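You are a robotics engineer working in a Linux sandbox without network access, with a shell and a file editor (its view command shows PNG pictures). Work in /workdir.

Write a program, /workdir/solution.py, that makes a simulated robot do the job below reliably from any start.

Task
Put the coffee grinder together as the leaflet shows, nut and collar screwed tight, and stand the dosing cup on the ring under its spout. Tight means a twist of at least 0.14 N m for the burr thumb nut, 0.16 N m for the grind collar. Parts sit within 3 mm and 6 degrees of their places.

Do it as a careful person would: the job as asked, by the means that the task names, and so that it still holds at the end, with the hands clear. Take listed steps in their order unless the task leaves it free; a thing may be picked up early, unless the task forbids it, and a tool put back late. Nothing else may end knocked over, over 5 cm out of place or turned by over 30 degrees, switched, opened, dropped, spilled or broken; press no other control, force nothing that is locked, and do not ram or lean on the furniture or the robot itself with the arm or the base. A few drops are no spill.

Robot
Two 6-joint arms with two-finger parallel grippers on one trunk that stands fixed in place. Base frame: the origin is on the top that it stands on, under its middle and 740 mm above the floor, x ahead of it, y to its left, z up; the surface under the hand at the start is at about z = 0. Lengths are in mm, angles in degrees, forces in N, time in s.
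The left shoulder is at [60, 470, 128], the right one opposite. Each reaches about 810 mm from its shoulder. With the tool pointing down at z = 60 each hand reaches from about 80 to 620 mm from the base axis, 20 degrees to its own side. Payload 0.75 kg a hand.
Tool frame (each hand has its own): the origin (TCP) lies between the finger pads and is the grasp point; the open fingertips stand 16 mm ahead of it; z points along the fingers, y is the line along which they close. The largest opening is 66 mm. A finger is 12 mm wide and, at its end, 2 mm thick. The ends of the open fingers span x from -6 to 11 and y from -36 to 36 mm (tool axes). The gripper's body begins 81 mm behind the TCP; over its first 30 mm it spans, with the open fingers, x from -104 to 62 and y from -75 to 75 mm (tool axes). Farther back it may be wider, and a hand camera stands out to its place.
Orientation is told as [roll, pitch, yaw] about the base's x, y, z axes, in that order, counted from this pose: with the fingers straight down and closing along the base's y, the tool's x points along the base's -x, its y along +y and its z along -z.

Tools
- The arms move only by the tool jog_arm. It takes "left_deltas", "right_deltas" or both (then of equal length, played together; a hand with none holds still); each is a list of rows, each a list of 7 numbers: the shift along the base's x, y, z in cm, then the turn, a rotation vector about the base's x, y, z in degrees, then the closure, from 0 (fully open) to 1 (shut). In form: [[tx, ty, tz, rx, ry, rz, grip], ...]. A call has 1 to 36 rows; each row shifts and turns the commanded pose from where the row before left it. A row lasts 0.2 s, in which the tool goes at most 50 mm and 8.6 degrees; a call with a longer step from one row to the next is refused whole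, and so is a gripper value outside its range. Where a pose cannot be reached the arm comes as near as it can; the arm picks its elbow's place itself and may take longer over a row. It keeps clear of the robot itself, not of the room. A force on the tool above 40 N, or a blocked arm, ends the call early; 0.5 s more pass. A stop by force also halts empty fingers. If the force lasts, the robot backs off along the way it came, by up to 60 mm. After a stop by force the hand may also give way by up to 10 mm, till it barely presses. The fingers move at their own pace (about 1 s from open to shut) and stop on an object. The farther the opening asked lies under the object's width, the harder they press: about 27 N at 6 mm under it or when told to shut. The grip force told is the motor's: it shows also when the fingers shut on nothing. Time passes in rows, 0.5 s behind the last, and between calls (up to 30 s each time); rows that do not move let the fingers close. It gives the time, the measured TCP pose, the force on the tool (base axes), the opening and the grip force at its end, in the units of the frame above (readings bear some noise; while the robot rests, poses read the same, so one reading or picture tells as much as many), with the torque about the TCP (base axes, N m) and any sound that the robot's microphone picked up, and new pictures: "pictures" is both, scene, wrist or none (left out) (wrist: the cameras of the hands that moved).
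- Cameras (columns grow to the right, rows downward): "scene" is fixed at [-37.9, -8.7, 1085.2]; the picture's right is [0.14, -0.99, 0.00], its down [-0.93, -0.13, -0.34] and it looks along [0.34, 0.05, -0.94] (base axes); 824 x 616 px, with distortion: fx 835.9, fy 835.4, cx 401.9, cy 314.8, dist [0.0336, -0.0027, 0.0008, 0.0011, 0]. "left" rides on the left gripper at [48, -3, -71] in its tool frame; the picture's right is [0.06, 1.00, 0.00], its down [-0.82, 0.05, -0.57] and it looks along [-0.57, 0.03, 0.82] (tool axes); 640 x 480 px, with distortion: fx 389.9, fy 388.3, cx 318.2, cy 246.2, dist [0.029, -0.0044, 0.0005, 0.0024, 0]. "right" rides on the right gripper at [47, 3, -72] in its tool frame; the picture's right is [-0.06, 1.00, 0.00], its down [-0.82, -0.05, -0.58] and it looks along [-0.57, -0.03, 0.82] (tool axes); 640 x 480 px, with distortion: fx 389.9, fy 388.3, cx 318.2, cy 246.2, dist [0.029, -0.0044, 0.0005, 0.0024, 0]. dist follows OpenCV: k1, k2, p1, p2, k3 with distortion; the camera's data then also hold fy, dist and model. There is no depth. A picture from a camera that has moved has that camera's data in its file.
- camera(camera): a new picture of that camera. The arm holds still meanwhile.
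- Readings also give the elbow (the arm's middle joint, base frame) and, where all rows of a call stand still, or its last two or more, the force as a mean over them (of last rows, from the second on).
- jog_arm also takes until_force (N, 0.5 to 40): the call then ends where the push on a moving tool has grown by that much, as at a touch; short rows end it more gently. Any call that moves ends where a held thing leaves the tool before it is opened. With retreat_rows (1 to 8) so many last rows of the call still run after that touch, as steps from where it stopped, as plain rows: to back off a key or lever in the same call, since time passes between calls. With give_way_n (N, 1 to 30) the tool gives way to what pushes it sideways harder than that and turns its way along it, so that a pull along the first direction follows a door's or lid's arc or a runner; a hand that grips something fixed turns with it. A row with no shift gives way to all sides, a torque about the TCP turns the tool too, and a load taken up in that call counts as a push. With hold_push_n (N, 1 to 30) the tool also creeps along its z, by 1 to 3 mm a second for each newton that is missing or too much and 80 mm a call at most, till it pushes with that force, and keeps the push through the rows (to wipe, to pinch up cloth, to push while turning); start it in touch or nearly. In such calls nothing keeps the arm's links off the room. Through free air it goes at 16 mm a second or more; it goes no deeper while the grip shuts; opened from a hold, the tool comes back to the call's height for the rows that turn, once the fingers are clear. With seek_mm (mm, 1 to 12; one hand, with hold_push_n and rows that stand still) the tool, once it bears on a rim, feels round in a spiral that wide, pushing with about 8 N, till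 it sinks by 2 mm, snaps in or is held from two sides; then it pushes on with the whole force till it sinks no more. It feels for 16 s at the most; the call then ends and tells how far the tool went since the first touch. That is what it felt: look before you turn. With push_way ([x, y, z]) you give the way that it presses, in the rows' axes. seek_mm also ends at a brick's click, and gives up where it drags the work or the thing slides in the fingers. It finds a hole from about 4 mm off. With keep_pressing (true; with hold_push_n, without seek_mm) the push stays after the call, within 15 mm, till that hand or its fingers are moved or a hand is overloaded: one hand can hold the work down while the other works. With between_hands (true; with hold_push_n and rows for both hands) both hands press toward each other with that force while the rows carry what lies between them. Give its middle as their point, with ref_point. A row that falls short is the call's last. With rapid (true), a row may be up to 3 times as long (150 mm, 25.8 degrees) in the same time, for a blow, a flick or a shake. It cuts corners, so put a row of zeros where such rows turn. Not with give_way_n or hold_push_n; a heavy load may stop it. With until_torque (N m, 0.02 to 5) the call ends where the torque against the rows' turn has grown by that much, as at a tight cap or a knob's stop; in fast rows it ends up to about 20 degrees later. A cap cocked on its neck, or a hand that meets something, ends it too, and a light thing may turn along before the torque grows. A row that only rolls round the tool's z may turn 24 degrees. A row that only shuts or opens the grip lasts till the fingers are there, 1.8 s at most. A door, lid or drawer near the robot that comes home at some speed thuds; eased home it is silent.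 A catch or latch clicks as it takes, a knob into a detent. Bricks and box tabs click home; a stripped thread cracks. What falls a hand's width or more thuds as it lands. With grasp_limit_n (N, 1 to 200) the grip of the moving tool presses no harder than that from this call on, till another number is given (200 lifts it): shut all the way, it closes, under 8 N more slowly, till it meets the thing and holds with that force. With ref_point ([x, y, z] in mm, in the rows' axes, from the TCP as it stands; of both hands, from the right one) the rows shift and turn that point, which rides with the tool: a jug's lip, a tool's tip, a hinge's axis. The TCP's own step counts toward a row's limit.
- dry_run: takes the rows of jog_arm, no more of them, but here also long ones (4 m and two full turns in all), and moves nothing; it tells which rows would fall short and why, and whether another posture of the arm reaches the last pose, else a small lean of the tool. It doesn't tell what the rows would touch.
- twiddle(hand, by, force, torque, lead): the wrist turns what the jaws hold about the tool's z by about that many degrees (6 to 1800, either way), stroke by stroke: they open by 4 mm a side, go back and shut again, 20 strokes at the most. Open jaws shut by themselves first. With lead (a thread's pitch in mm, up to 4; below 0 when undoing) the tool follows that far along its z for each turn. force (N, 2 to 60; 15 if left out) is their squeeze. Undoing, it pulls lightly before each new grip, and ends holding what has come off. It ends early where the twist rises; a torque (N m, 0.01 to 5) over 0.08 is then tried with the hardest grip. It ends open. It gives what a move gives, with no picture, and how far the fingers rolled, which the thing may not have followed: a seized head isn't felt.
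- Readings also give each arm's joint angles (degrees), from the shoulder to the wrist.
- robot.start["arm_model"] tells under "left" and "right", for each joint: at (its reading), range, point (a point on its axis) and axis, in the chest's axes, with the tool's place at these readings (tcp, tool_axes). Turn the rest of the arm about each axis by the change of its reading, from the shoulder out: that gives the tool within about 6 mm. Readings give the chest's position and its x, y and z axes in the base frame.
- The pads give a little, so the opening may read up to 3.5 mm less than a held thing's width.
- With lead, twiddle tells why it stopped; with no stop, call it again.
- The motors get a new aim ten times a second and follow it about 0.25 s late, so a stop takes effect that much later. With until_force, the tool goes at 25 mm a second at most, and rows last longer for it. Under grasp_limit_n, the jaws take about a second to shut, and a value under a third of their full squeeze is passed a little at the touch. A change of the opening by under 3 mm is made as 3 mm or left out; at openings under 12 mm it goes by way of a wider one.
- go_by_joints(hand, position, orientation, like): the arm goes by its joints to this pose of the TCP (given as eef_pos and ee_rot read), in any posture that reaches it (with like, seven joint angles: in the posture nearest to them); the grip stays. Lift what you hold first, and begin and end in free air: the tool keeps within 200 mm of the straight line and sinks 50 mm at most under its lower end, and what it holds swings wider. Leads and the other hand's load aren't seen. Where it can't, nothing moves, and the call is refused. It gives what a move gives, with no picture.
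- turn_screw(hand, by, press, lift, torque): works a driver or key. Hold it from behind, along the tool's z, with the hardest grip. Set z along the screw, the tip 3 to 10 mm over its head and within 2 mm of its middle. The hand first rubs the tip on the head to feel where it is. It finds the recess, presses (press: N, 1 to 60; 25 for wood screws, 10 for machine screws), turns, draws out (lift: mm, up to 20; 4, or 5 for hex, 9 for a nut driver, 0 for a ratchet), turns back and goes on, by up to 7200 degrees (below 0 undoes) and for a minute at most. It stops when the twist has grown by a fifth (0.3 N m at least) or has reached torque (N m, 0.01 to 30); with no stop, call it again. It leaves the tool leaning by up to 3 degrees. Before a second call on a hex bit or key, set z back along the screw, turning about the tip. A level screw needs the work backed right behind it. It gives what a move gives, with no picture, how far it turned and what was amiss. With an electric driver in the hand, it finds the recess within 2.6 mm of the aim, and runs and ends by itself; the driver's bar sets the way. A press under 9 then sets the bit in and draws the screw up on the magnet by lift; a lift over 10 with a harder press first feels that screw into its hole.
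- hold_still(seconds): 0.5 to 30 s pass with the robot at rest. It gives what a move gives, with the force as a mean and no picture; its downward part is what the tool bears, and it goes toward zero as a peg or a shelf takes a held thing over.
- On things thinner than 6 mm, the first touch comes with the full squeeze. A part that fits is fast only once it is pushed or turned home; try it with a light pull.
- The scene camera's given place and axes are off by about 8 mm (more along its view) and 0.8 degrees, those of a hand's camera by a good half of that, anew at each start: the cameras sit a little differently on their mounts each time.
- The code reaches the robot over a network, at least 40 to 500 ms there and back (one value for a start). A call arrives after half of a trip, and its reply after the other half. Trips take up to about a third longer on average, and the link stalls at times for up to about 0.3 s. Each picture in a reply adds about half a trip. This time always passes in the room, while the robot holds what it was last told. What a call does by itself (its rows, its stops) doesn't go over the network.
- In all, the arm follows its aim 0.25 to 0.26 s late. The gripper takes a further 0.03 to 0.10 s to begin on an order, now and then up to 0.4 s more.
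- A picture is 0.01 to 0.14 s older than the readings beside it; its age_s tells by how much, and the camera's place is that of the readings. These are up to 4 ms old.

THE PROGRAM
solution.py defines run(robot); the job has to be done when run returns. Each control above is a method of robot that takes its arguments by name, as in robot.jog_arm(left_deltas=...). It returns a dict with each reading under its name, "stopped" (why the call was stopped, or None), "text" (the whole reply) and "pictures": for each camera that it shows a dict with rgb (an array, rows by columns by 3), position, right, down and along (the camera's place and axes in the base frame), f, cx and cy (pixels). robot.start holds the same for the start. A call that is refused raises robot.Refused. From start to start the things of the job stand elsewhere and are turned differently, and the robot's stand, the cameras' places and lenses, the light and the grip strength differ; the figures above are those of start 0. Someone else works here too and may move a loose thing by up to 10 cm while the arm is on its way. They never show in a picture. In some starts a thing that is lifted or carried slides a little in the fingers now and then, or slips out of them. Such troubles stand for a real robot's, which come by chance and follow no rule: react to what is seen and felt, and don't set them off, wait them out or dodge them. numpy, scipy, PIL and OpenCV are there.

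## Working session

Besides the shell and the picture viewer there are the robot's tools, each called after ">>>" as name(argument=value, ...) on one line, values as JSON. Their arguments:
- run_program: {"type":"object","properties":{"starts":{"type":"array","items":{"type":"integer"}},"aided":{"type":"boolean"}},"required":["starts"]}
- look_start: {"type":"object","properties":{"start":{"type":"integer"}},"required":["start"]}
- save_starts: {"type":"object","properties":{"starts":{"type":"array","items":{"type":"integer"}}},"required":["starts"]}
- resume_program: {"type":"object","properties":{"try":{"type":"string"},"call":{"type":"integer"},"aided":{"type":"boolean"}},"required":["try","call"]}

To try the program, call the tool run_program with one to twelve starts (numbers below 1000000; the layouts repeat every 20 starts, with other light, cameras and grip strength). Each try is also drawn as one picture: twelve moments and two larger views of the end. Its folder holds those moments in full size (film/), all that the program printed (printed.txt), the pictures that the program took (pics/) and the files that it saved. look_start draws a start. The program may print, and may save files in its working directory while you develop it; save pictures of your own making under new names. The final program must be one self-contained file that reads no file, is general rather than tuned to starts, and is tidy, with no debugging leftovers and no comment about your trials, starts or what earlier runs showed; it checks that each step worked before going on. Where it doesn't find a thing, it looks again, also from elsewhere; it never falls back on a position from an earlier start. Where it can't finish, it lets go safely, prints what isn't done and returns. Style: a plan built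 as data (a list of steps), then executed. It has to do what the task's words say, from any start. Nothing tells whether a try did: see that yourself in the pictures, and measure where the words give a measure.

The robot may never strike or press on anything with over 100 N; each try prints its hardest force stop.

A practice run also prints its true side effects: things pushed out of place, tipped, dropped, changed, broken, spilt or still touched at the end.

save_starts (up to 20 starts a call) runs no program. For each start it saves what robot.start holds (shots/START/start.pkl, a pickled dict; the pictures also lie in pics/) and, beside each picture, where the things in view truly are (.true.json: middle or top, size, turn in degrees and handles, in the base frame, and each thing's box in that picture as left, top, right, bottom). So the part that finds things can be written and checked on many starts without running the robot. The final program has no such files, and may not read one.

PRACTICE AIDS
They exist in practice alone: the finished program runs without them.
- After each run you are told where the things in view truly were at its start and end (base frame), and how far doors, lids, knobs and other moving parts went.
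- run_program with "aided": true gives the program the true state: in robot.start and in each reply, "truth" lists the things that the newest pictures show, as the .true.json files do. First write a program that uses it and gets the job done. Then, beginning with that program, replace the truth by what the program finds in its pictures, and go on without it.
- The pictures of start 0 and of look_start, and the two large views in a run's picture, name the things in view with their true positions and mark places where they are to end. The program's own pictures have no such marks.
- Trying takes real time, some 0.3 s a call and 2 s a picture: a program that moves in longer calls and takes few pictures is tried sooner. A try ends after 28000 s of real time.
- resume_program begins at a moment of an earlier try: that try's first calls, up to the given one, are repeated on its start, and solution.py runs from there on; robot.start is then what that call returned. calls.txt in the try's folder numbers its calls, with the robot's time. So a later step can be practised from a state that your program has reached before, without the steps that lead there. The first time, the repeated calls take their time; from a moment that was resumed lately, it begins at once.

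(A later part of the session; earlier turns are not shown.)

```bash
cd /workdir && cat src/20_shapes.py src/30_vision.py
```

```text
# ---------------------------------------------------------------- shapes
# A shape tells its edges as seen from an eye (rows of a point and a direction), the signed
# distance of points from its surface, some points of its skin, the attitudes it can rest in,
# and how far its sizes may be off (flaw).

def circle(centre, radius, count):
    angle = (np.arange(count) + .5) * 2 * np.pi / count
    out = np.c_[np.cos(angle), np.sin(angle), 0 * angle]
    return np.hstack([centre + radius * out, np.cross(Z, out)])


def segment(a, b, count):
    a, b = np.asarray(a, float), np.asarray(b, float)
    share = (np.arange(count)[:, None] + .5) / count
    return np.hstack([a + (b - a) * share, np.tile(unit(b - a), (count, 1))])


def flanks(centre, low, high, eye, count):
    """The two outlines of a cone given by its (radius, height) at both ends."""
    (r0, z0), (r1, z1), e = low, high, eye - centre
    cosine = (r0 + (r0 - r1) * (z0 - e[2]) / (z1 - z0)) / max(norm(e[:2]), 1e-6)
    if abs(cosine) >= 1:
        return []
    angles = np.arctan2(e[1], e[0]) + np.array([1, -1]) * np.arccos(cosine)
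    ways = np.c_[np.cos(angles), np.sin(angles), 0 * angles]
    return [segment(centre + r0 * u + z0 * Z, centre + r1 * u + z1 * Z, count) for u in ways]


def capsule_distance(points, a, b, radius):
    a, b = np.asarray(a, float), np.asarray(b, float)
    share = np.clip((points - a) @ (b - a) / ((b - a) @ (b - a)), 0, 1)
    return norm(points - a - share[..., None] * (b - a)) - radius


class Box:
    """A box with rounded edges."""
    flaw = 1.5

    def __init__(self, centre, half, fillet):
        self.centre, self.core, self.fillet = np.array(centre, float), np.array(half) - fillet, fillet
        self.radius, self.widest = norm(np.array(half)), max(half)
        steps = np.array(list(product((-1, -.5, 0, .5, 1), repeat=3)))
        self.skin = self.centre + steps[(abs(steps) == 1).sum(1) >= 2] * half
        self.rests = [turn(Z, yaw) for yaw in range(0, 180, 15)]

    def edges(self, eye):
        lines = []
        for axis, si, sj in product(range(3), (1, -1), (1, -1)):
            i, j = (axis + 1) % 3, (axis + 2) % 3
            middle = self.centre.copy()
            middle[[i, j]] += self.core[[i, j]] * (si, sj)
            e, half = (eye - middle)[[i, j]], self.core[axis] * np.eye(3)[axis]
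            opening = np.arccos(min(self.fillet / norm(e), 1))
            for angle in np.arctan2(e[1], e[0]) + np.array([opening, -opening]):
                if np.cos(angle) * si > 0 and np.sin(angle) * sj > 0:
                    middle[[i, j]] += self.fillet * np.cos(angle), self.fillet * np.sin(angle)
                    lines.append(segment(middle - half, middle + half, 1 + int(self.core[axis] / 4)))
                    break
        return np.vstack(lines)

    def distance(self, points):
        over = abs(points - self.centre) - self.core
        return norm(np.maximum(over, 0)) + np.minimum(over.max(-1), 0) - self.fillet


class Leaflet(Box):
    """A leaning sheet that faces the robot; the box behind it takes in its props."""

    def __init__(self):
        super().__init__([90, 0, 148.5], [90, 210, 148.5], 1)
        self.skin = self.skin[self.skin[:, 0] == 0]
        self.rests = [turn(Z, yaw) @ turn(Y, 26.8) for yaw in range(-50, 51, 10)]

    def edges(self, eye):
        corners = np.array([(0, -210, 0), (0, 210, 0), (0, 210, 297), (0, -210, 297)])
        return np.vstack([segment(a, b, 40) for a, b in zip(corners, np.roll(corners, 1, 0))])


class Turned:
    """A body of revolution: its (radius, height) outline, and which corners and sides show."""
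    GRID, PAD = 5, 6
    flaw, ends = .12, [np.eye(4)]

    def __init__(self, outline, rims, sides, overturns=True):
        self.outline, self.rims, self.sides = np.array(outline, float), rims, sides
        self.widest, self.height = self.outline.max(0)
        self.centre, self.radius = Z * self.height / 2, np.hypot(self.widest, self.height / 2)
        hull = cv2.convexHull(np.float32(np.vstack([self.outline, [(0, 0), (0, self.height)]])))[:, 0]
        self.skin = np.vstack([circle(z * Z, r, 12)[:, :3] for r, z in hull if r > 0])
        self.rests = [np.eye(4)]
        for a, b in zip(hull, np.roll(hull, -1, 0)):
            along = unit(b - a)
            if max(a[0], b[0]) > 0 and min(a[1], b[1]) < self.height and norm(b - a) > 9 and along[0] < .9:
                self.rests += [turn(Z, yaw) @ turn(Y, bearing(along)) for yaw in range(0, 360, 15)]
        self.rests += [turn(Y, 180)] * overturns

    def edges(self, eye):
        corners = self.outline
        lines = [circle(corners[i, 1] * Z, corners[i, 0], int(24 + corners[i, 0])) for i in self.rims]
        for i in self.sides:
            count = 3 + int(abs(corners[i + 1, 1] - corners[i, 1]) / 3)
            lines += flanks(0 * Z, corners[i], corners[i + 1], eye, count)
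        return np.vstack(lines)

    @cached_property
    def distances(self):
        size = np.int32((np.array([self.height, self.widest]) + 2 * self.PAD) * self.GRID)
        solid = np.zeros(size, np.uint8)
        cv2.fillPoly(solid, [np.int32((self.outline + (0, self.PAD)) * self.GRID * 8)], 1, shift=3)
        outside, inside = (cv2.distanceTransform(m, cv2.DIST_L2, 0) for m in (1 - solid, solid))
        return (outside - np.maximum(inside - 1, 0)) / self.GRID

    def distance(self, points):
        cell = np.stack([points[..., 2] + self.PAD, norm(points[..., :2])], -1) * self.GRID
        near = np.clip(cell, 0, np.array(self.distances.shape) - 1)
        i = np.rint(near).astype(int)
        beyond = norm(cell - near) / self.GRID
        value = self.distances[i[..., 0], i[..., 1]]
        return np.where(beyond > 0, np.maximum(np.hypot(value, beyond), value + .7 * beyond), value)


class Coil(Turned):
    """A spring, alike at both ends. Only its outline gives edges, since its turns would pass for rims."""
    PITCH, flaw = 3.05, .35

    def __init__(self, radius, height):
        super().__init__([(0, 0), (radius, 0), (radius, height), (0, height)], [], [], overturns=False)
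        self.rests, self.ends = self.rests[:13], [np.eye(4), shift(height * Z) @ turn(Y, 180)]

    def edges(self, eye):
        low, high = 1.5, self.height - .9
        lines = flanks(0 * Z, (self.widest, low), (self.widest, high), eye, 16)
        for z, way in ((low, -1), (high, 1)):
            rim = circle(z * Z, self.widest, 24)
            facing = ((eye - rim[:, :3]) * rim[:, :3] * (1, 1, 0)).sum(1) > 0
            lines.append(rim[facing != ((eye[2] - z) * way > 0)])
        return np.vstack(lines)

    def front(self, eye):
        """Points on the side that faces the eye, each with the phase of the winding there."""
        angles, heights = np.meshgrid(bearing(eye) * DEG + np.linspace(-.8, .8, 5), np.arange(3, self.height - 2, .5))
        points = np.stack([self.widest * np.cos(angles), self.widest * np.sin(angles), heights,
                           2 * np.pi * heights / self.PITCH - angles], -1)
        return points.reshape(-1, 4)


class Grinder:
    """The grinder about the foot of its axis, with its spout towards -y, and the parts fitted so far."""
    SEAT, FLOOR, POCKET_FLOOR, SHAFT_TOP = 146.1, 126.9, 133.1, 169.3
    POCKETS = [apply(turn(Z, angle), 24 * X) for angle in (90, 210, 330)]
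    RING = np.array([0, -93.3, 10.3])
    SPOUT = [(0, -50, 104), (0, -83, 99), (0, -91, 89)]
    plate = Box([0, -28.6, 5.5], [61.1, 106.3, 4.8], 2)
    body = Box([0, 9.8, 68], [57.7, 64.5, 59], 12.2)
    seat = Turned([(0, 120), (31.9, 120), (31.9, SEAT), (16.55, SEAT), (16.55, FLOOR), (3.85, FLOOR),
                   (3.85, SHAFT_TOP - .6), (3.2, SHAFT_TOP), (0, SHAFT_TOP)], rims=[2, 3, 4, 6], sides=[])
    centre, widest, flaw = np.array([0, -20., 70]), 60, .12

    def __init__(self):
        self.parts, self.skin = [], np.vstack([self.plate.skin, self.body.skin, self.seat.skin])
        self.radius, self.height = 150, self.SHAFT_TOP

    def add(self, shape, foot):
        self.parts.append((shape, foot))
        self.wrap(np.vstack([self.skin, shape.skin + foot]))

    def remove_last(self):
        shape, _ = self.parts.pop()
        self.wrap(self.skin[:-len(shape.skin)])

    def wrap(self, skin):
        self.skin, self.radius, self.height = skin, norm(skin - self.centre).max(), skin[:, 2].max()

    def edges(self, eye):
        lines = [part.edges(eye) for part in (self.plate, self.body, self.seat)]
        lines += [shape.edges(eye - foot) + np.r_[foot, 0, 0, 0] for shape, foot in self.parts]
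        lines += [circle(self.RING, radius, 40) for radius in (27.95, 30.85)]
        for pocket in self.POCKETS:
            lines += [circle(pocket + z * Z, 5.2, 20) for z in (self.SEAT, self.POCKET_FLOOR)]
        return np.vstack(lines + flanks(0 * Z, (3.85, 136), (3.85, 167), eye, 10))

    def distance(self, points):
        seat, depth = self.seat.distance(points), points[..., 2] - self.POCKET_FLOOR
        for pocket in self.POCKETS:
            seat = np.maximum(seat, np.minimum(5.2 - norm(points[..., :2] - pocket[:2]), depth))
        spout = [capsule_distance(points, a, b, 10.5) for a, b in zip(self.SPOUT, self.SPOUT[1:])]
        parts = [shape.distance(points - foot) for shape, foot in self.parts]
        return np.min([self.plate.distance(points), self.body.distance(points), seat] + spout + parts, axis=0)


class Fingers:
    """The fingers at one opening, in the tool frame."""
    TIP = 16.4
    centre, radius, widest, flaw = np.array([3., 0, 0]), 60, 60, .12

    def __init__(self, opening):
        self.opening = opening

    def corners(self, side, depth):
        """The cross-section of a finger at this depth behind its tip."""
        x = (-1.5 - .366 * depth, 8.25 + .201 * depth)
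        y = (self.opening / 2 - .08 + .102 * depth, self.opening / 2 + 2.02 + .438 * depth)
        return np.array([(x[i], side * y[j], self.TIP - depth) for i, j in ((0, 0), (1, 0), (1, 1), (0, 1))])

    def edges(self, eye):
        lines = []
        for side in (1, -1):
            at = self.corners
            lines += [segment(at(side, 2)[0], at(side, 55)[0], 24), segment(at(side, 1)[2], at(side, 26)[2], 16),
                      segment(at(side, 0)[0] + X, at(side, 0)[1] - X, 8)]
        return np.vstack(lines)

    def distance(self, points):
        return np.full(points.shape[:-1], np.inf)

    def hulls(self):
        return [np.vstack([self.corners(side, 0), self.corners(side, 60), self.corners(side, 75)[0],
                           (10, side * (self.opening / 2 + 60), -55)]) for side in (1, -1)]


SPRING = Coil(4.55, 25.8)
CONE = Turned([(4, 0), (12.6, 0), (12.6, 4.7), (8.85, 18.3), (8.85, 34), (4, 34)], rims=[0, 1, 4, 5], sides=[1, 2, 3])
NUT = Turned([(0, 9), (4.4, 9), (4.4, .5), (9.95, .5), (9.95, 13.4), (8.6, 15.1), (0, 15.1)],
             rims=[2, 3, 4, 5], sides=[3])
RING = Turned([(12.6, .5), (16, .5), (16, 20.2), (28.7, 20.2), (28.7, 29.7), (15.8, 29.7)],
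              rims=[0, 1, 3, 4, 5], sides=[1, 3])
COLLAR = Turned([(32.5, 0), (36.1, 0), (36.1, 35.5), (28.75, 35.5), (28.75, 51.6), (21.65, 51.6), (21.65, 33.5),
                 (32.5, 32.5)], rims=[1, 2, 3, 4, 5, 6], sides=[1, 3])
HOPPER = Turned([(15, .5), (20.8, .5), (20.8, 12.1), (28.75, 12.1), (28.75, 67.9), (25.7, 67.9), (25.7, 15)],
                rims=[1, 3, 4, 5], sides=[1, 3])
LID = Turned([(0, .5), (25.2, .5), (25.2, 7.3), (29, 7.3), (29, 10.2), (8.85, 10.2), (8.85, 25.8), (7, 28), (0, 28)],
             rims=[1, 3, 4, 5, 6, 7], sides=[1, 5])
LID_SHOULDER = 10.2
CUP = Turned([(0, .3), (27, .3), (26.8, 57.7), (26, 57.7), (24, 2), (0, 2)], rims=[1, 2], sides=[1],
             overturns=False)


# ---------------------------------------------------------------- fitting edge models to pictures

class Picture:
    """A wrist picture with the joint angles of both arms at that time."""
    TONES = np.float32([[.33, .33, .33], [-.5, 1, -.5], [.45, 0, -.45]])
    BINS = 8

    def __init__(self, data, hand, joints):
        self.rgb, self.hand, self.joints = data["rgb"], hand, joints
        self.focal = np.array([data["f"], data["fy"]])
        self.middle = np.array([data["cx"], data["cy"]])
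        self.lens = np.array(data["dist"])
        self.free = np.ones(self.rgb.shape[:2], np.uint8)

    @cached_property
    def tone(self):
        """Log brightness, greenness and warmth."""
        return np.log(cv2.GaussianBlur(np.float32(self.rgb), (0, 0), .7) + 30) @ self.TONES.T

    @cached_property
    def texture(self):
        return self.tone[..., 0] - cv2.GaussianBlur(self.tone[..., 0], (0, 0), 3)

    @cached_property
    def hues(self):
        """The same picture with edges by colour alone, for a thing whose highlights outshine its outline."""
        twin = copy(self)
        twin.texture, twin.tone = self.texture, cv2.GaussianBlur(self.tone * np.float32([0, 8, 3]), (0, 0), 1.5)
        twin.__dict__.pop("ridges", None)
        return twin

    @cached_property
    def ridges(self):
        """How well each pixel bears out an edge, for each direction of the edge's normal."""
        gx, gy = (cv2.Sobel(self.tone, cv2.CV_32F, *order, scale=1 / 8) for order in ((1, 0), (0, 1)))
        xx, xy, yy = (gx * gx).sum(2), (gx * gy).sum(2), (gy * gy).sum(2)
        maps = []
        for angle in np.arange(self.BINS) * 2 * np.pi / self.BINS:
            aligned = np.maximum((xx - yy) * float(np.cos(angle)) + 2 * xy * float(np.sin(angle)), 0)
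            strength = (aligned / (xx + yy + .025 ** 2)) ** 2
            maps.append(np.uint8(255 * cv2.GaussianBlur(strength, (0, 0), 1)) * self.free)
        return np.array(maps)

    @cached_property
    def table_tone(self):
        """The tones that the bare table would have, on a coarse grid."""
        tones = self.tone[4::8, 4::8]
        green = (tones[..., 1] > .06) & (abs(tones[..., 2]) < .1) & (self.free[4::8, 4::8] > 0)
        usual = np.median(tones[green] if green.any() else tones.reshape(-1, 3), axis=0)
        weight = np.float32(np.dstack([green & (abs(tones[..., 0] - usual[0]) < .4)] * 3))
        total, share = (cv2.GaussianBlur(image, (0, 0), 4) for image in (tones * weight, weight))
        return (total + .02 * usual) / (share + .02)

    def coloured(self, colours):
        """The pixels whose tones, counted from the table's, lie within the bounds of one of the colours."""
        tone = self.tone - cv2.resize(self.table_tone, self.free.shape[::-1])
        return np.max([cv2.inRange(tone, *np.float64(bounds).T.copy()) for bounds in colours], axis=0) & self.free

    def project(self, points):
        depth = np.maximum(points[..., 2], 1.)
        x, y = np.clip(points[..., 0] / depth, -2, 2), np.clip(points[..., 1] / depth, -2, 2)
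        r, (k1, k2, p1, p2, _) = x * x + y * y, self.lens
        gain = 1 + k1 * r + k2 * r * r
        return np.stack([x * gain + 2 * p1 * x * y + p2 * (r + 2 * x * x),
                         y * gain + p1 * (r + 2 * y * y) + 2 * p2 * x * y], -1) * self.focal + self.middle

    def rays(self, pixels):
        plain = (np.float64(pixels).reshape(-1, 1, 2) - self.middle) / self.focal
        xy = cv2.undistortPoints(plain, np.eye(3), self.lens).reshape(-1, 2)
        return unit(np.c_[xy, np.ones(len(xy))])

    def read(self, image, pixels):
        i = np.rint(pixels).astype(int)
        return image[i[..., 1].clip(0, image.shape[0] - 1), i[..., 0].clip(0, image.shape[1] - 1)]

    def usable(self, pixels):
        inside = (pixels > 3) & (pixels < np.array(self.free.shape[::-1]) - 4)
        return inside.all(-1) & (self.read(self.free, pixels) > 0)

    def hide(self, mask, points, margin):
        """Blanks the outline of these points, given in the camera's frame."""
        points = points[points[:, 2] > 5]
        if len(points) > 2:
            hull = cv2.convexHull(np.int32(self.project(points)))
            cv2.fillPoly(mask, [hull], 0)
            cv2.polylines(mask, [hull], True, 0, 2 * margin + 1)

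    def offsets(self, pixels, normals, width):
        """How far the nearest edge lies along each normal, and how far it can be trusted."""
        reach = int(2.5 * width + 1.5)
        steps = np.arange(-reach - 2., reach + 3)
        line = pixels[:, None] + steps[:, None] * normals[:, None]
        sideways = normals[:, None, ::-1] * (1, -1)
        profile = sum(cv2.remap(self.tone, np.float32(line + k * sideways), None, cv2.INTER_LINEAR,
                                borderMode=cv2.BORDER_REPLICATE) for k in (-1.5, 0, 1.5)) / 3
        slope = norm(profile[:, 2:] - profile[:, :-2]) / 2
        before, here, after = slope[:, :-2], slope[:, 1:-1], slope[:, 2:]
        peak = (here > before) & (here >= after) & self.usable(line[:, 2:-2])
        place = steps[2:-2] + peak * (before - after) / np.minimum(before - 2 * here + after, -1e-9) / 2
        weight = (peak * here ** 2 / (here ** 2 + .03 ** 2) * np.sqrt(here / .1).clip(0, 1.5)
                  * np.exp(-.5 * (place / width) ** 2))
        total = weight.sum(1)
        return (weight * place).sum(1) / (total + 1e-12), total / (total + .15)


RAY_STEPS = np.cumsum(np.linspace(.6, 9, 50))


def unhidden(rows, pose, blockers):
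    """The rows whose points, given in the frame of a pose, no (shape, pose) pair hides from the camera."""
    for blocker, where in blockers:
        start = apply(inv(where) @ pose, rows[:, :3])
        towards = inv(where)[:3, 3] - start
        way, length = unit(towards), norm(towards)
        closest = ((blocker.centre - start) * way).sum(1).clip(0, length)
        near = np.flatnonzero(norm(start + closest[:, None] * way - blocker.centre) < blocker.radius)
        if len(near):
            steps = np.maximum(closest[near] - blocker.radius, 0)[:, None] + RAY_STEPS
            steps = np.minimum(steps, length[near, None])[:, :int(12 + 3.2 * blocker.radius ** .5)]
            gaps = blocker.distance(start[near, None] + steps[..., None] * way[near, None])
            hit = (gaps < np.minimum(.06 * steps * (where is not pose), 2.5) - .25).any(1)
            rows = np.delete(rows, near[hit], axis=0)
    return rows[apply(pose, rows[:, :3])[:, 2] > 20]


def visible_edges(shape, pose, others):
    itself = [] if isinstance(shape, Coil) else [(shape, pose)]
    return unhidden(shape.edges(inv(pose)[:3, 3]), pose, itself + list(others))


def imaged(picture, pose, lines):
    """The pixels of edges and their normals in the picture."""
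    pixels = picture.project(apply(pose, lines[:, :3]))
    along = unit(picture.project(apply(pose, lines[:, :3] + .1 * lines[:, 3:])) - pixels)
    return pixels, along[:, ::-1] * (1, -1)


def pixel_slopes(picture, pose, points, normals):
    """How far points move along the normals in the picture for a twist of their body."""
    seen = apply(pose, points)
    scaled = normals * picture.focal / seen[:, 2:]
    slope = np.c_[scaled, -(scaled * seen[:, :2]).sum(1) / seen[:, 2]] @ pose[:3, :3]
    return np.hstack([slope, np.cross(points, slope)])


@dataclass
class Fit:
    """A pose in the camera's frame; the picture asks for rows @ twist = values."""
    pose: np.ndarray
    rows: np.ndarray
    values: np.ndarray
    support: float
    count: int
    surprise: float

    @property
    def merit(self):
        return self.support - .003 * self.surprise ** 2


def slide(picture, shape, pose, covariance, others):
    """Shifts the outline over the picture, as far as the covariance allows, to where it fits best."""
    lines = visible_edges(shape, pose, others)
    if len(lines) < 12:
        return 0, pose
    pixels, normals = imaged(picture, pose, lines[::1 + len(lines) // 160])
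    slopes = pixel_slopes(picture, pose, np.tile(shape.centre, (2, 1)), np.eye(2))
    doubt = slopes @ covariance @ slopes.T + .25 * np.eye(2)
    span = np.minimum(3.5 * np.sqrt(np.diag(doubt)), 70).astype(int) // 2
    moves = 2 * np.array(list(product(*(range(-s, s + 1) for s in span))))
    bins = np.rint(np.arctan2(normals[:, 1], normals[:, 0]) * picture.BINS / np.pi).astype(int) % picture.BINS
    at = np.rint(pixels).astype(int) + moves[:, None]
    height, width = picture.free.shape
    found = picture.ridges[bins, at[..., 1].clip(0, height - 1), at[..., 0].clip(0, width - 1)]
    usable = picture.usable(at)
    score = (found * usable).sum(1) / 255 / (usable.sum(1) + .15 * len(pixels) + 5)
    score -= .004 * ((moves @ np.linalg.inv(doubt)) * moves).sum(1)
    best = score.argmax()
    return score[best], pose @ exp(covariance @ slopes.T @ np.linalg.solve(doubt, moves[best]))


def winding(picture, coil, pose, others):
    """From 0.5 to 1: how plainly a coil's turns show. Also 1 where the picture cannot resolve them."""
    points = unhidden(coil.front(inv(pose)[:3, 3]), pose, others)
    pixels = picture.project(apply(pose, points[:, :3]))
    usable = picture.usable(pixels)
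    pitch = norm(np.subtract(*picture.project(apply(pose, [coil.centre, coil.centre + coil.PITCH * Z]))))
    if pitch < 4.5 or usable.sum() < 40:
        return 1
    waves = np.tanh(5 * picture.read(picture.texture, pixels)) * np.exp(1j * points[:, 3])
    return min(.5 + 6 * abs(waves[usable].mean()), 1)


def refine(picture, shape, pose, expected, covariance, others):
    """Draws the edges of a shape onto those of the picture."""
    prior = np.linalg.inv(covariance)
    for step, width in enumerate((3, 3, 2, 2, 1.4, 1.4, 1, 1, .8, .8, .8, .8)):
        if step in (0, 4, 8):
            lines = visible_edges(shape, pose, others)
            lines = lines[picture.usable(imaged(picture, pose, lines)[0])]
            if len(lines) < 12:
                return None
        pixels, normals = imaged(picture, pose, lines)
        offsets, trust = picture.offsets(pixels, normals, width)
        slopes = pixel_slopes(picture, pose, lines[:, :3], normals)
        weighted = slopes.T * trust / (.4 ** 2 * (1 + len(lines) / 40))
        information, pull = weighted @ slopes, weighted @ offsets
        departure = log(inv(expected) @ pose)
        twist = np.linalg.solve(information + prior, pull - prior @ departure)
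        pose = pose @ exp(twist)
    size, axes = np.linalg.eigh(information)
    root = np.sqrt(np.maximum(size, 1e-9))
    support = trust.mean() * (winding(picture, shape, pose, others) if isinstance(shape, Coil) else 1)
    return Fit(pose, (axes * root).T, axes.T @ (pull - information @ twist) / root,
               support, len(lines), float(np.sqrt(departure @ prior @ departure)))


def locate(picture, shape, guesses, covariance, others=(), keep=2):
    """The best fit that the guessed poses lead to, or None."""
    slid = sorted(((*slide(picture, shape, guess, covariance, others), guess) for guess in guesses),
                  key=lambda entry: -entry[0])
    fits = [refine(picture, shape, pose, guess, covariance, others) for _, pose, guess in slid[:keep]]
    return max(filter(None, fits), key=lambda fit: fit.merit, default=None)


class Likeness:
    """How a held part looked in its hand's camera: the fine texture at points of its surface."""
    SLIDES = np.array(list(product(np.arange(-5, 5.1, .8), [0], np.arange(-9, 9.1, .6), range(-24, 25, 3))))
    NUDGES = np.array(list(product((0, -1, 1), repeat=4))) * (1, .5, 1, 4)

    def __init__(self, picture, shape, pose, pivot):
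        self.pose, self.pivot = pose, pivot
        outline = picture.project(apply(pose, shape.skin))
        pixels = np.stack(np.meshgrid(*np.linspace(outline.min(0), outline.max(0), 64).T), -1).reshape(-1, 2)
        rays = picture.rays(pixels) @ pose[:3, :3]
        points = np.tile(inv(pose)[:3, 3], (len(rays), 1))
        for _ in range(25):
            points += rays * np.minimum(shape.distance(points), 50)[:, None]
        points = points[(shape.distance(points) < .2) & picture.usable(pixels)]
        self.points = np.random.default_rng(0).permutation(points)
        self.texture = self.sample(picture, np.zeros((1, 4)), None)[0]

    def drop_hidden(self, others):
        rows = unhidden(np.c_[self.points, self.texture], self.pose, others)
        self.points, self.texture = rows[:, :3], rows[:, 3]

    def motions(self, slides):
        """A slide is a shift in the part's frame and a turn about the line between the pads."""
        T = np.tile(np.eye(4), (len(slides), 1, 1))
        T[:, :3, :3] = Rotation.from_rotvec(slides[:, 3:] * DEG * Y).as_matrix()
        T[:, :3, 3] = slides[:, :3] + self.pivot
        return T @ shift(-self.pivot)

    def sample(self, picture, slides, count):
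        poses = self.pose @ self.motions(slides)
        pixels = picture.project(self.points[:count] @ poses[:, :3, :3].swapaxes(1, 2) + poses[:, None, :3, 3])
        return np.tanh(5 * cv2.remap(picture.texture, np.float32(pixels), None, cv2.INTER_LINEAR))

    def merits(self, picture, slides, count=None):
        then = unit(self.texture[:count])
        batches = np.array_split(slides, 1 + len(slides) // 400)
        agreement = [unit(self.sample(picture, some, count)) @ then for some in batches]
        return np.concatenate(agreement) - .02 * norm(slides * (2, 3, .5, .3))

    def track(self, picture):
        """The likeliest slide since then, its merit, and the merit of no slide at all."""
        results = []
        for slide in [np.zeros(4), *self.SLIDES[np.argsort(-self.merits(picture, self.SLIDES, 400))[:4]]]:
            for step in (.4, .4, .2, .2, .1):
                merits = self.merits(picture, slide + step * self.NUDGES)
                slide = slide + step * self.NUDGES[merits.argmax()]
            results.append((slide, merits.max()))
        return *max(results, key=itemgetter(1)), self.merits(picture, np.zeros((1, 4)))[0]
```

```bash
cd /workdir && ls runs/072_start455/pics | grep png | sed -n '55,110p' | tr '\n' ' '; echo; ls runs/072_start455 ; sed -n '180,225p' runs/072_start455/calls.txt | tr '\n' ';'
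```

```text
1383_right.png 1396_right.png 1399_right.png 1401_right.png 1403_right.png 1407_right.png 1409_right.png 140_left.png 1415_right.png 1417_right.png 1419_right.png 1421_left.png 1424_right.png 1429_right.png 142_left.png 1434_right.png 1437_right.png 1439_right.png 1441_right.png 1445_right.png 1447_right.png 1449_right.png 1451_right.png 1453_right.png 1455_left.png 1458_right.png 1463_right.png 1468_right.png 146_left.png 1471_right.png 1473_right.png 1475_right.png 1478_right.png 1480_right.png 1487_right.png 1489_right.png 148_left.png 1491_right.png 1493_left.png 1497_right.png 1500_right.png 150_left.png 1511_right.png 1514_right.png 1516_right.png 1518_right.png 1520_right.png 1522_right.png 153_right.png 156_left.png 163_left.png 165_left.png 171_left.png 173_left.png 175_left.png 177_left.png 
calls.txt
film
film.png
log.pkl
log.txt
pics
printed.txt
s1.pkl
s10.pkl
s11.pkl
s12.pkl
s13.pkl
s2.pkl
s3.pkl
s4.pkl
s5.pkl
s6.pkl
s7.pkl
s8.pkl
s9.pkl
solution.py
180 415.5 s jog_arm;181 417.1 s jog_arm;182 418.5 s jog_arm;183 420.2 s jog_arm;184 421.4 s jog_arm;185 424.2 s jog_arm;186 425.5 s jog_arm;187 429.3 s jog_arm;188 430.5 s jog_arm;189 433.2 s jog_arm;190 438.3 s jog_arm;191 439.5 s jog_arm;192 445.1 s jog_arm;193 447.6 s jog_arm;194 449.1 s jog_arm;195 450.2 s jog_arm;196 452.6 s jog_arm;197 454.2 s jog_arm;198 455.6 s jog_arm;199 456.9 s jog_arm;200 458.3 s jog_arm;201 459.6 s jog_arm;202 461.2 s jog_arm;203 462.7 s jog_arm;204 464.7 s jog_arm;205 465.8 s jog_arm;206 470.6 s jog_arm;207 471.8 s jog_arm;208 476.4 s jog_arm;209 477.6 s jog_arm;210 482.4 s jog_arm;211 483.5 s jog_arm;212 488.7 s jog_arm;213 489.9 s jog_arm;214 498.4 s jog_arm;215 499.6 s jog_arm;216 501.6 s jog_arm;217 503.3 s jog_arm;218 505.7 s jog_arm;219 507.9 s jog_arm;220 509.1 s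 jog_arm;221 511.8 s go_by_joints;222 514.5 s jog_arm;223 515.6 s jog_arm;224 518.3 s jog_arm;225 519.5 s jog_arm;
```

```bash
cd /workdir && cat src/50_motion.py src/60_planning.py
```

```text
# ---------------------------------------------------------------- keeping clear

FULL_OPENING, LIFT, BACK = 66, 45, 32
GRIPPER_BODY = np.array([*product((-32, -2, 28), (-75, -50, -25, 0, 25, 50, 75), (-81, -108)),
                         *product((-106, -80, -55), (-23, 0, 23), (-99, -145)),
                         *product((42, 62), (-10, 10), (-72, -102))], float)
CUBE = np.array(list(product((-1, 1), repeat=3)))


def finger_points(opening):
    fingers = Fingers(opening)
    sections = [fingers.corners(side, depth) for side in (1, -1)
                for depth in (0, 4, 8, 13, 19, 26, 34, 43, 53, 65, 80)]
    return np.vstack(sections + [(corners + np.roll(corners, 1, 0)) / 2 for corners in sections])


def limb_balls(frames):
    """Centres and radii of balls that cover an arm up to its gripper."""
    shoulder, elbow, wrist, tool = (frames[i][..., None, :3, 3] for i in (0, 2, 3, 5))
    share = np.linspace(0, 1, 7)[1:, None]
    centres = [shoulder + (elbow - shoulder) * share, elbow + (wrist - elbow) * share,
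               wrist + (tool - wrist) * share[:2]]
    return np.concatenate(centres, -2), np.r_[[55] * 6, [45] * 8]


ARM_FOOT = Turned([(0, 0), (110, 0), (110, 20), (72, 20), (72, 85), (56, 85), (56, 160), (0, 160)], [], [])
PEDESTAL = Turned([(0, 0), (52, 0), (52, 52), (46, 52), (46, 80), (32, 80), (32, 112), (0, 112)], [], [])
FIXTURES = [(PEDESTAL, np.eye(4)), (Box([0, 0, 400], [18, 18, 400], 18), shift(100 * Z) @ turn(Y, -25))]
FIXTURES += [(shape, shift([60, 470 * side, 0])) for side in SIDE.values()
             for shape in (ARM_FOOT, Box([-130, 0, 35], [75, 75, 35], 5))]


class Room:
    """Distances from one arm, with its load, to all else that is known."""

    def __init__(self, world, hand, joints, opening, ignore=()):
        self.rig, self.wall = world.rigs[hand], world.wall
        things = world.known(*ignore)
        load = [apply(t.place.pose, t.shape.skin) for t in things if t.place.hand == hand]
        self.points = np.vstack([GRIPPER_BODY, finger_points(opening)] + load)
        self.padding = 5. * (np.arange(len(self.points)) < len(GRIPPER_BODY))
        self.solids = FIXTURES + [(t.shape, world.pose(t.place, joints)) for t in things if t.place.hand != hand]
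        other = opposite(hand)
        frames = world.rigs[other].frames(joints[other])
        centres, radii = limb_balls(frames)
        self.balls = np.vstack([centres, apply(frames[-1], [(-50, 0, -100), (0, 0, -100), (0, 0, -25)])])
        self.radii = np.r_[radii, 85, 95, 60]

    def distance(self, points):
        """From points to the wall and to the things on the table."""
        gap = self.wall - points[..., 0]
        squares = (points * points).sum(-1)
        for shape, pose in self.solids:
            centre = apply(pose, shape.centre)
            near = squares - 2 * points @ centre + centre @ centre < (shape.radius + 90) ** 2
            if near.any():
                gap[near] = np.minimum(gap[near], shape.distance(apply(inv(pose), points[near])))
        return gap

    def clearance(self, postures):
        frames = self.rig.frames(np.atleast_2d(postures))
        tool, hand = frames[-1], len(self.points)
        centres, sizes = limb_balls(frames)
        points = self.points @ tool[:, :3, :3].swapaxes(1, 2) + tool[:, None, :3, 3]
        points, radii = np.concatenate([points, centres[:, 3:]], 1), np.r_[self.padding, sizes[3:]]
        gap = np.minimum(points[..., 2], self.distance(points))
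        few = np.r_[:len(GRIPPER_BODY):2, len(GRIPPER_BODY):hand:11, hand:len(radii)]
        gap[:, few] = np.minimum(gap[:, few], (norm(points[:, few, None] - self.balls) - self.radii).min(-1))
        upper_arm = norm(points[:, few[few < hand], None] - centres[:, None, :5]).min(-1) - 45
        off_axis = norm(frames[3][:, :2, 3] - self.rig.shoulder[:2]) - 40
        return np.min([(gap - radii).min(1), upper_arm.min(1), off_axis], axis=0).clip(max=50)

    def passable(self, a, b, margin):
        count = 2 + int(abs(b - a) @ (550, 550, 450, 220, 220, 110) / max(margin, 8))
        return self.clearance(np.linspace(a, b, count)).min() >= margin

    def route(self, start, goal, margin=25):
        """Postures that lead from start to goal, found by growing a tree from each end."""
        margin = min(margin, self.clearance([start, goal]).min() - 3)
        dice, trees = np.random.default_rng(0), ([[start]], [[goal]])
        raised = np.array([0, -25, -10, 0, 0, 0]) * DEG
        if self.passable(start, goal, margin):
            return [goal]
        for attempt in range(300):
            middle = start + (goal - start) * dice.random() + raised * dice.random()
            via = np.clip(middle + dice.normal(size=6) * min(5 + attempt, 35) * DEG, *JOINT_RANGE)
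            if self.clearance(via)[0] < 30:
                continue
            links = []
            for tree in trees:
                nearest = sorted(tree, key=lambda path: len(path) + norm(path[-1] - via))[:3]
                links.append(next((path for path in nearest if self.passable(path[-1], via, margin)), None))
                if links[-1]:
                    tree.append(links[-1] + [via])
            if all(links):
                return links[0][1:] + [via] + links[1][::-1]
        raise Trouble("no free way for the arm")


def opposite(hand):
    return "left" if hand == "right" else "right"


# ---------------------------------------------------------------- moving an arm

RESTING = {hand: np.array([-15 * side, -32, 103, 0, 109, 0]) * DEG for hand, side in SIDE.items()}


class Arm:
    """One arm. Its joints stick: each comes to rest short of its aim, by an amount that is learnt."""

    def __init__(self, hand, cell):
        self.hand, self.cell, self.rig = hand, cell, cell.world.rigs[hand]
        self.closure, self.snags, self.signs = 0., [], np.where([1, 0, 0, 1, 0, 1], -SIDE[hand], 1)
        self.lag = np.c_[[0, -.15, -.4, 0, 0, 0], [.15, .53, .38, .14, .24, .17]] * DEG
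        self.lag_doubt = np.tile(np.diag([.3, .06]) ** 2 * DEG ** 2, (6, 1, 1))
        self.aim, self.anchored = self.lead(self.q, 0), False

    def reading(self, name):
        return self.cell.reply[f"{self.hand}_{name}"]

    @property
    def q(self):
        """The joint angles. The tool's pose tells them more finely, except when the arm is stretched out."""
        rotation = Rotation.from_euler("xyz", self.reading("ee_rot"), degrees=True).as_matrix()
        fine = posture(frame(rotation * (-1, 1, -1), self.reading("eef_pos") - self.rig.shoulder))
        coarse = np.delete(self.reading("joint angles"), 2) * self.signs * DEG
        return fine if abs(fine - coarse).max() < 2 * DEG else coarse

    @property
    def tool(self):
        return self.rig.tool(self.q)

    @property
    def opening(self):
        return self.reading("width")

    @property
    def other(self):
        return self.cell.arms[opposite(self.hand)]

    @property
    def load(self):
        return next((thing for thing in self.cell.world.known() if thing.place.hand == self.hand), None)

    def grips(self, part):
        return -4 < self.opening - part.width < 2

    def joints(self, pose):
        q = self.rig.joints(pose)
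        if not np.isfinite(q).all():
            raise Trouble(f"the {self.hand} arm cannot reach that far")
        return q

    def rows(self, aims, pace):
        """Rows of jog_arm through these aims, and the aim after each."""
        rows, after, last = [], [], self.aim
        for aim in aims:
            count = 1
            while True:
                steps = np.linspace(last, aim, count + 1)
                poses = chain(steps)[-1]
                shifts = np.diff(poses[:, :3, 3], axis=0)
                turns = Rotation.from_matrix(poses[1:, :3, :3] @ poses[:-1, :3, :3].swapaxes(1, 2)).as_rotvec() / DEG
                excess = max(norm(shifts).max() / pace, norm(turns).max() / 8.4)
                if excess <= 1:
                    break
                count = max(count + 1, int(count * excess))
            rows += np.c_[shifts / 10, turns, np.full(count, self.closure)].tolist()
            after += list(steps[1:])
            last = aim
        return rows, after

    def play(self, aims, pace=45, **options):
        """Moves the aim through these postures; returns why the robot stopped early, or None."""
        rows, after = self.rows(aims, pace)
        for first in range(0, len(rows), 36):
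            reply = self.cell.call("jog_arm", **{self.hand + "_deltas": rows[first:first + 36]}, **options)
            self.aim = after[first:first + 36][-1]
            if reply["stopped"] or "out of reach" in reply["text"]:
                note("  STOP", self.hand, reply["stopped"], [l for l in reply["text"].split("\n") if not l.startswith(("left_", "right_", "chest", "t:"))])
                self.aim, self.anchored = self.q, False
                return reply["stopped"] or "out of reach"
        return None

    def command(self, aim):
        """Goes to an aim by the joints, so that the rows count from a known pose."""
        pose = chain(aim)[-1]
        orientation = Rotation.from_matrix(pose[:3, :3] * (-1, 1, -1)).as_euler("xyz", degrees=True)
        with suppress(Trouble):
            self.cell.call("go_by_joints", hand=self.hand, position=(pose[:3, 3] + self.rig.shoulder).tolist(),
                           orientation=orientation.tolist(), like=np.insert(aim * self.signs / DEG, 2, 0).tolist())
            self.aim, self.anchored = aim, True

    def anchor(self):
        if not self.anchored:
            self.command(self.aim)

    def lag_at(self, q):
        """Each joint's sag and its slack to either side; the shoulder's grow with the arm's weight on it."""
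        lag = self.lag.copy()
        lag[1] += (6.7 * np.sin(q[1] + .2) + 4 * np.sin(q[1] + q[2])) * np.array([-.15, .07]) * DEG
        return lag

    def lead(self, q, heading):
        """The aim at which the joints come to rest at q when they move this way."""
        sag, slack = self.lag_at(q).T
        return q + sag + slack * np.sign(heading)

    def learn(self, before, travelled):
        q = self.q
        for joint, (moved, miss) in enumerate(zip(q - before, self.aim - self.lead(q, q - before))):
            doubt = self.lag_doubt[joint]
            doubt[0, 0] += (.005 * travelled) ** 2 + (.07 * DEG) ** 2
            if abs(moved) > .5 * DEG:
                way = np.array([1, np.sign(moved)])
                gain = doubt @ way / (way @ doubt @ way + (.2 * DEG) ** 2)
                self.lag[joint] += gain * miss
                doubt -= np.outer(gain, way @ doubt)
        off, slack = self.aim - self.lead(q, 0), self.lag_at(q)[:, 1] + .1 * DEG
        self.lag[:, 0] += off - np.clip(off, -slack, slack)

    def push(self, path, pace=4):
        """Aims along these postures; the soft joints give way to whatever the hand meets."""
        headings = np.diff([self.q, *path], axis=0)
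        aims = [self.lead(q, heading * (abs(heading) > .06 * DEG)) for q, heading in zip(path, headings)]
        stopped = self.play(aims + aims[-1:], pace)
        if stopped:
            self.snags.append(path[-1])
            raise Trouble(f"the {self.hand} arm stopped: {stopped}")

    def move(self, path, pace=45):
        """Moves through free air along these postures."""
        before = [self.q, *path]
        self.push(path, pace)
        if self.anchored:
            self.learn(before[-2], abs(path[-1] - before[0]).max())

    def line(self, pose):
        """Postures that take the tool straight to a pose."""
        start = self.tool
        way = log(inv(start) @ pose)
        count = 1 + int(norm(way[:3]) / 20 + norm(way[3:]) / (10 * DEG))
        return [self.joints(start @ exp(way * share)) for share in np.linspace(0, 1, count + 1)[1:]]

    def glide(self, pose, pace=8):
        self.move(self.line(pose), pace)

    def settle(self, pose, point, across=.5, along=1.2, tries=12):
        """Corrects the pose until a point of the tool frame is where it should be, or something is in the way."""
        self.anchor()
        goal, lag, in_vain = apply(pose, point), self.lag.copy(), 0
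        for attempt in range(tries):
            tool = self.tool
            miss = apply(tool, point) - goal
            level = abs(miss[2]) < along * (1 + attempt / 8)
            aligned = norm(log(inv(tool) @ pose)[3:]) < (1 + attempt / 4) * DEG
            if level and aligned and norm(miss[:2]) < across * (1 + attempt / 12):
                break
            if in_vain > 6.5:
                note("   BLOCKED", miss)
                self.lag = lag
                self.push([self.q])
                break
            wanted = frame((tool if aligned else pose)[:3, :3], 0)
            self.move([self.joints(shift(goal + level * miss[2] * Z - apply(wanted, point)) @ wanted)], pace=10)
            moved = norm(apply(self.tool, point) - apply(tool, point))
            in_vain = in_vain + norm(miss) if moved < .35 * norm(miss) else 0
        note("   settle", attempt, apply(self.tool, point) - goal)
        if norm(apply(self.tool, point) - goal) > 2 + 2 * along:
            self.snags.append(self.q)
            raise Trouble(f"the {self.hand} hand does not get to the spot")

    def room(self):
        return Room(self.cell.world, self.hand, self.cell.joints, self.opening)

    def withdraw(self):
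        """Backs the hand out of a tight spot, the way along which it gains the most room."""
        for _ in range(3):
            room, tool = self.room(), self.tool
            best, goal = room.clearance(self.q)[0], None
            if best >= 20:
                return
            sideways = [turn(Z, yaw)[:3, 0] for yaw in range(0, 360, 45)]
            for way in [Z, -tool[:3, 2], *(unit(Z + side) for side in sideways), *sideways]:
                path = self.rig.joints(np.array([shift(way * step) @ tool for step in (2, 5, 9, 14, 21, 30)]))
                if comfort(path).min() > -5:
                    gaps = room.clearance(path)
                    if (merit := gaps.min() + .1 * (gaps[-1] - gaps.min()) + way[2]) > best:
                        best, goal = merit, shift(30 * way) @ tool
            if goal is None:
                return
            self.glide(goal)

    def travel(self, goal):
        self.withdraw()
        self.anchor()
        self.move(self.room().route(self.q, goal))

    def approach(self, pose):
        """Brings the hand to just behind a pose, the last stretch along its fingers."""
        near = pose @ shift(-BACK * Z)
        farther = [q for back in (28, 14) if comfort(q := self.rig.joints(near @ shift(-back * Z))) >= 0]
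        self.travel(farther[0] if farther else self.joints(near))
        self.glide(near)

    def rise(self, height):
        self.glide(shift(height * Z) @ self.tool, 10)

    def rest(self):
        if abs(self.q - RESTING[self.hand]).max() > 3 * DEG:
            self.travel(RESTING[self.hand])

    def set_opening(self, opening, **options):
        closure = float(np.clip(1 - opening / FULL_OPENING, 0, 1))
        if closure != self.closure or options:
            self.closure = closure
            self.play([self.aim] * 2, **options)


class Cell:
    """The robot with its latest readings, and what is known of the things around it."""

    def __init__(self, robot):
        self.robot, self.reply, self.world = robot, robot.start, World()
        self.arms = {hand: Arm(hand, self) for hand in SIDE}

    def call(self, tool, **arguments):
        try:
            self.reply = {**self.reply, "stopped": None, **getattr(self.robot, tool)(**arguments)}
        except self.robot.Refused as refusal:
            note("  REFUSED", tool, refusal)
            raise Trouble(f"{tool} was refused: {refusal}") from refusal
        return self.reply

    @property
    def joints(self):
        return {hand: arm.q for hand, arm in self.arms.items()}

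    def snapshot(self, arm):
        arm.play([arm.aim], pictures="wrist")
        return Picture(self.reply["pictures"][arm.hand], arm.hand, self.joints)

    def picture(self, arm):
        """A new picture from an arm's camera, with the robot's own parts left out."""
        picture = self.snapshot(arm)
        view = inv(self.world.camera(picture))
        for each in self.arms.values():
            for hull in Fingers(each.opening).hulls():
                picture.hide(picture.free, apply(view @ each.tool, hull), 4)
            for centre in limb_balls(each.rig.frames(each.q))[0][:9 if each is arm else None]:
                picture.hide(picture.free, apply(view, centre + 32 * CUBE), 4)
        picture.hide(picture.free, apply(view @ arm.other.tool, GRIPPER_BODY), 4)
        return picture

    def look(self, arm, *things):
        """Takes a picture and corrects the map by it; tells for each thing whether it shows."""
        picture = self.picture(arm)
        return [self.world.follow(picture, thing) for thing in things]


# ---------------------------------------------------------------- choosing postures

PINCH = np.array([3, 0, 13.5])
TILTS = (18, 28, 8, 36, 44, 52, 62, 70, -10, -22, -32)
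FALLEN_TILTS = (18, 28, 36, 44, 52, 62, 75, 90, 118, 128, -28, -44, -52, -62, -90, -128)
ALL_TILTS, SKEWS = range(-32, 73, 4), (20, -20, 40, -40)
SPINS = np.arange(0, 360, 4)
SPUN = np.array([turn(Z, spin) for spin in SPINS])


def grip(height, tilt):
    """The tool's pose in the frame of a part that it pinches at this height."""
    return tool_pose(height * Z, 0, tilt) @ shift(-PINCH)


def off_table(poses):
    """Raises tool poses a little where the fingertips would graze the table."""
    tips = np.vstack([Fingers(20).corners(side, 0) for side in (1, -1)])
    lowest = (poses[..., 2, :3] @ tips.T).min(-1) + poses[..., 2, 3]
    return poses + np.multiply.outer(np.clip(1.3 - lowest, 0, 2.2), shift(Z) - np.eye(4))


@dataclass
class Goal:
    """Where a part may go: a way for its foot in the frame of a base, and a turn to follow there."""
    base: Thing
    way: np.ndarray
    twist: int = 0


@dataclass
class Grasp:
    """An arm and its grip, which counts from a stance: the part's frame, spun, skewed or taken from its other end."""
    arm: Arm
    stance: np.ndarray
    grip: np.ndarray
    opening: float

    def on(self, part):
        return off_table(part.place.pose @ self.stance @ self.grip)

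    def held(self, part):
        """The part's pose in the tool frame once the pads have centred it and squared it up."""
        pose = inv(self.arm.tool) @ part.place.pose @ self.stance
        pinch = apply(pose, part.pinch * Z) * (1, 0, 1)
        return shift(pinch) @ turn(Y, bearing(pose[[2, 0], 2])) @ shift(-part.pinch * Z)


@dataclass
class Course:
    """How an arm brings the part that it holds along a way; points are in the base's frame."""
    arm: Arm
    part: Thing
    base: Thing
    way: np.ndarray
    spin: float

    @property
    def foot(self):
        return apply(inv(self.base.place.pose) @ self.arm.tool, self.part.place.pose[:3, 3])

    def tool(self, foot, turned=0):
        return self.base.place.pose @ shift(foot) @ turn(Z, self.spin - turned) @ inv(self.part.place.pose)

    def glide(self, foot, across, along):
        if norm(self.foot - foot) > 6:
            self.arm.glide(self.tool(foot))
        self.arm.settle(self.tool(foot), self.part.place.pose[:3, 3], across, along)

    def press(self, *feet):
        self.arm.push([self.arm.joints(self.tool(foot)) for foot in feet])
        note("   press", feet[-1], "->", self.foot, self.arm.opening, self.arm.reading("force"))

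    def rub(self, foot, radius):
        self.press(*circle(foot, radius, 10)[:, :3], foot)


def planning_room(arm, part, opening):
    return Room(arm.cell.world, arm.hand, RESTING, min(opening, FULL_OPENING), [part])


def effort(arm, room, poses, tight=False):
    """How awkward it is at each spin to pass through these tool poses; infinite where it cannot be done.

    An arm with a load has some leeway, since no grip comes out just as it was planned.
    """
    least_comfort, least_gap = (-3, -.5) if tight else (-3, .4) if arm.load else (0, 1)
    paths, efforts = arm.rig.joints(np.stack(poses, 1)), np.full(len(poses[0]), np.inf)
    reached = comfort(paths).min(1) >= least_comfort
    paths, spare = paths[reached], comfort(paths[reached]).min(1)
    gaps = room.clearance(paths.reshape(-1, 6)).reshape(paths.shape[:2])
    cost = ((8 / (abs(gaps) + 1)).sum(1) + np.where(spare > 0, 12 / (3 + abs(spare)), 4 - spare)
            + abs(paths[..., [3, 5]]).max(1).sum(1) / (90 * DEG)
            + sum(4 * np.exp(-(norm(paths - snag).min(1) / (25 * DEG)) ** 2) for snag in arm.snags))
    efforts[reached] = np.where(gaps.min(1) >= least_gap, cost, np.inf)
    return efforts


def efforts_round(arm, room, base, feet, hold):
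    """The efforts of taking a part's foot through points of a base's frame, and of backing off."""
    poses = [base.place.pose @ shift(foot) @ SPUN @ hold for foot in feet]
    return effort(arm, room, poses + [poses[-1] @ shift(-back * Z) for back in (12, BACK)])


def best_grasp(arm, part, hold, skew, tight):
    """The easiest stance at which to take a part with this grip, as (effort, grasp).

    A fallen part may be taken askew; the pads then turn it on the table as they close.
    """
    pose, pivot = part.place.pose, shift(apply(hold, PINCH))
    ends = part.shape.ends[:1 if upright(pose) else None]
    stances = np.concatenate([end @ pivot @ turn((pose @ end)[2, :3], skew) @ inv(pivot) @ SPUN for end in ends])
    poses, opening = off_table(pose @ stances @ hold), min(part.width + 18 + abs(skew) / 3, FULL_OPENING)
    efforts = effort(arm, planning_room(arm, part, opening),
                     [poses @ shift(-back * Z) for back in (0, 12, BACK, 60)] + [shift(LIFT * Z) @ poses], tight)
    grasp = Grasp(arm, stances[efforts.argmin()], hold, opening)
    grazes = skew and part.shape.distance(apply(grasp.stance @ hold, finger_points(opening))).min() < 2
    return np.inf if grazes else efforts.min(), grasp


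def best_course(arm, part, hold, goals):
    """The easiest goal and spin for a part that is held with this grip, as (effort, course)."""
    room, options = planning_room(arm, part, part.width + 7), [(np.inf, None)]
    for goal in goals:
        ending = efforts_round(arm, room, goal.base, goal.way[-1:], hold)
        efforts = np.mean([np.roll(ending, k) for k in range(1 + goal.twist // SPINS[1])], axis=0)
        if np.isfinite(efforts).any():
            efforts = (efforts + efforts_round(arm, room, goal.base, goal.way, hold)) / 2
            options.append((efforts.min(), Course(arm, part, goal.base, goal.way, SPINS[efforts.argmin()])))
    return min(options, key=itemgetter(0))


def choose_grasp(cell, part, goals, makeshift=False):
    """The easiest grasp from which the same hand can bring a part to one of the goals, or None.

    A makeshift grasp takes a standing part with no room to spare, and a fallen one askew.
    """
    best, chosen = np.inf, None
    if upright(part.place.pose):
        height, tilts, skews, tight = part.pinch, ALL_TILTS if makeshift else TILTS, (0,), makeshift
    else:
        height, tilts, skews, tight = part.pinch + 2, FALLEN_TILTS, SKEWS if makeshift else (0,), False
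    for skew, tilt, arm in product(skews, tilts, cell.arms.values()):
        hold = grip(height, tilt)
        taking, grasp = best_grasp(arm, part, hold, skew, tight)
        total = taking + abs(tilt - TILTS[0]) / 10 + abs(skew) / 2
        if total < best and (total := total + best_course(arm, part, hold, goals)[0]) < best:
            best, chosen = total, grasp
    note("  grasp", part.name, best, chosen and (chosen.arm.hand, chosen.opening, round(bearing(-chosen.grip[[2, 0], 2] * (1, -1))), chosen.on(part)[:3, 2]))
    return chosen


def free_spots(world, part):
    """Some clear spots on the table that both arms reach."""
    room = Room(world, "left", RESTING, FULL_OPENING, [part])
    spots = np.array(list(product(range(165, 500, 15), range(-300, 301, 15), [0])), float)
    gaps = np.minimum(room.distance(spots + 20 * Z) - part.shape.widest, 130)
    cost = np.max([norm(spots - rig.shoulder) for rig in world.rigs.values()], axis=0) - 2 * gaps
    cost[gaps < 35], chosen = np.inf, []
    while len(chosen) < 4 and np.isfinite(cost.min()):
        chosen.append(spots[cost.argmin()])
        cost[norm(spots - chosen[-1]) < 70] = np.inf
    return chosen


def table_goal(pose):
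    return Goal(Thing("table", None, []).put(pose, None), np.outer((LIFT, 6, 1.5), pose[2, :3]))


def table_goals(world, part):
    """Lists of goals on the table: standing, then leaning and lying with the top towards the robot."""
    spots = free_spots(world, part)
    for lean, yaws in ((0, [0]), (60, [120, 180, 240]), (90, [120, 180, 240])):
        yield [table_goal(shift(spot) @ resting(part.shape, turn(Z, yaw) @ turn(Y, lean)))
               for spot in spots for yaw in yaws]


@dataclass
class Stroke:
    """The spins about the grinder's axis through which an arm turns a part that sits at this height."""
    arm: Arm
    grip: np.ndarray
    spins: np.ndarray
    height: float
    spin: float = None

    def tool(self, spin):
        return self.arm.cell.world.grinder.place.pose @ shift(self.height * Z) @ turn(Z, spin) @ self.grip

    def postures(self, first, last):
        self.spin = last
        spins = np.linspace(first, last, 2 + int(abs(last - first) / 6))[1:]
        return [self.arm.joints(self.tool(spin)) for spin in spins]

    def twists(self, split=1):
        """Turns step by step, and yields the twist after each step."""
        spins = np.linspace(*self.spins[[0, -1]], 1 + split * (len(self.spins) - 1))
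        for first, last in zip(spins, spins[1:]):
            self.arm.push(self.postures(first, last), 20)
            yield self.arm.reading("ft_torque")[2]


def best_stroke(cell, part, height, end):
    """The longest stroke for a part whose foot goes down the grinder's axis from a height to its end."""
    options = []
    for tilt, arm in product((0, 10, 20, 28, 36, 44, 52), cell.arms.values()):
        room, hold = planning_room(arm, part, part.width + 10), grip(part.pinch, tilt)
        efforts = efforts_round(arm, room, cell.world.grinder, np.outer((end, height), Z), hold)
        for start in range(len(SPINS)):
            run = np.roll(efforts[::-1], start + 1)[:71]
            count = np.cumprod(run < np.min(efforts) + 4).sum()
            if count > 8:
                stroke = Stroke(arm, hold, SPINS[start] - SPINS[:count:2], height)
                options.append((count / 2 - tilt / 7 - run[:count].mean(), stroke))
    if not options:
        raise Trouble(f"neither arm can turn the {part.name}")
    return max(options, key=itemgetter(0))[1]


VIEW_OPTIONS = sorted(product((0, 40, 90, 160), range(-180, 180, 20), (0, -12, 12, -24, 24, -40)),
                      key=lambda option: abs(np.array(option)) @ (1 / 35, 1 / 30, 1 / 12))


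def viewpoint(arm, target, distance, yaw, tilt):
    """The free posture nearest to this view from which the camera sees a target, or None."""
    room = arm.room()
    for farther, turned, tipped in VIEW_OPTIONS:
        pose = tool_pose(0 * Z, yaw + turned, tilt + tipped)
        camera = pose @ arm.rig.mount
        q = arm.rig.joints(shift(target - apply(camera, (distance + farther) * Z)) @ pose)
        if comfort(q) >= 0 and room.clearance(q)[0] > 28:
            if room.distance(target - np.outer(range(50, int(distance + farther), 10), camera[:3, 2])).min() > 3:
                return q
    return None
```

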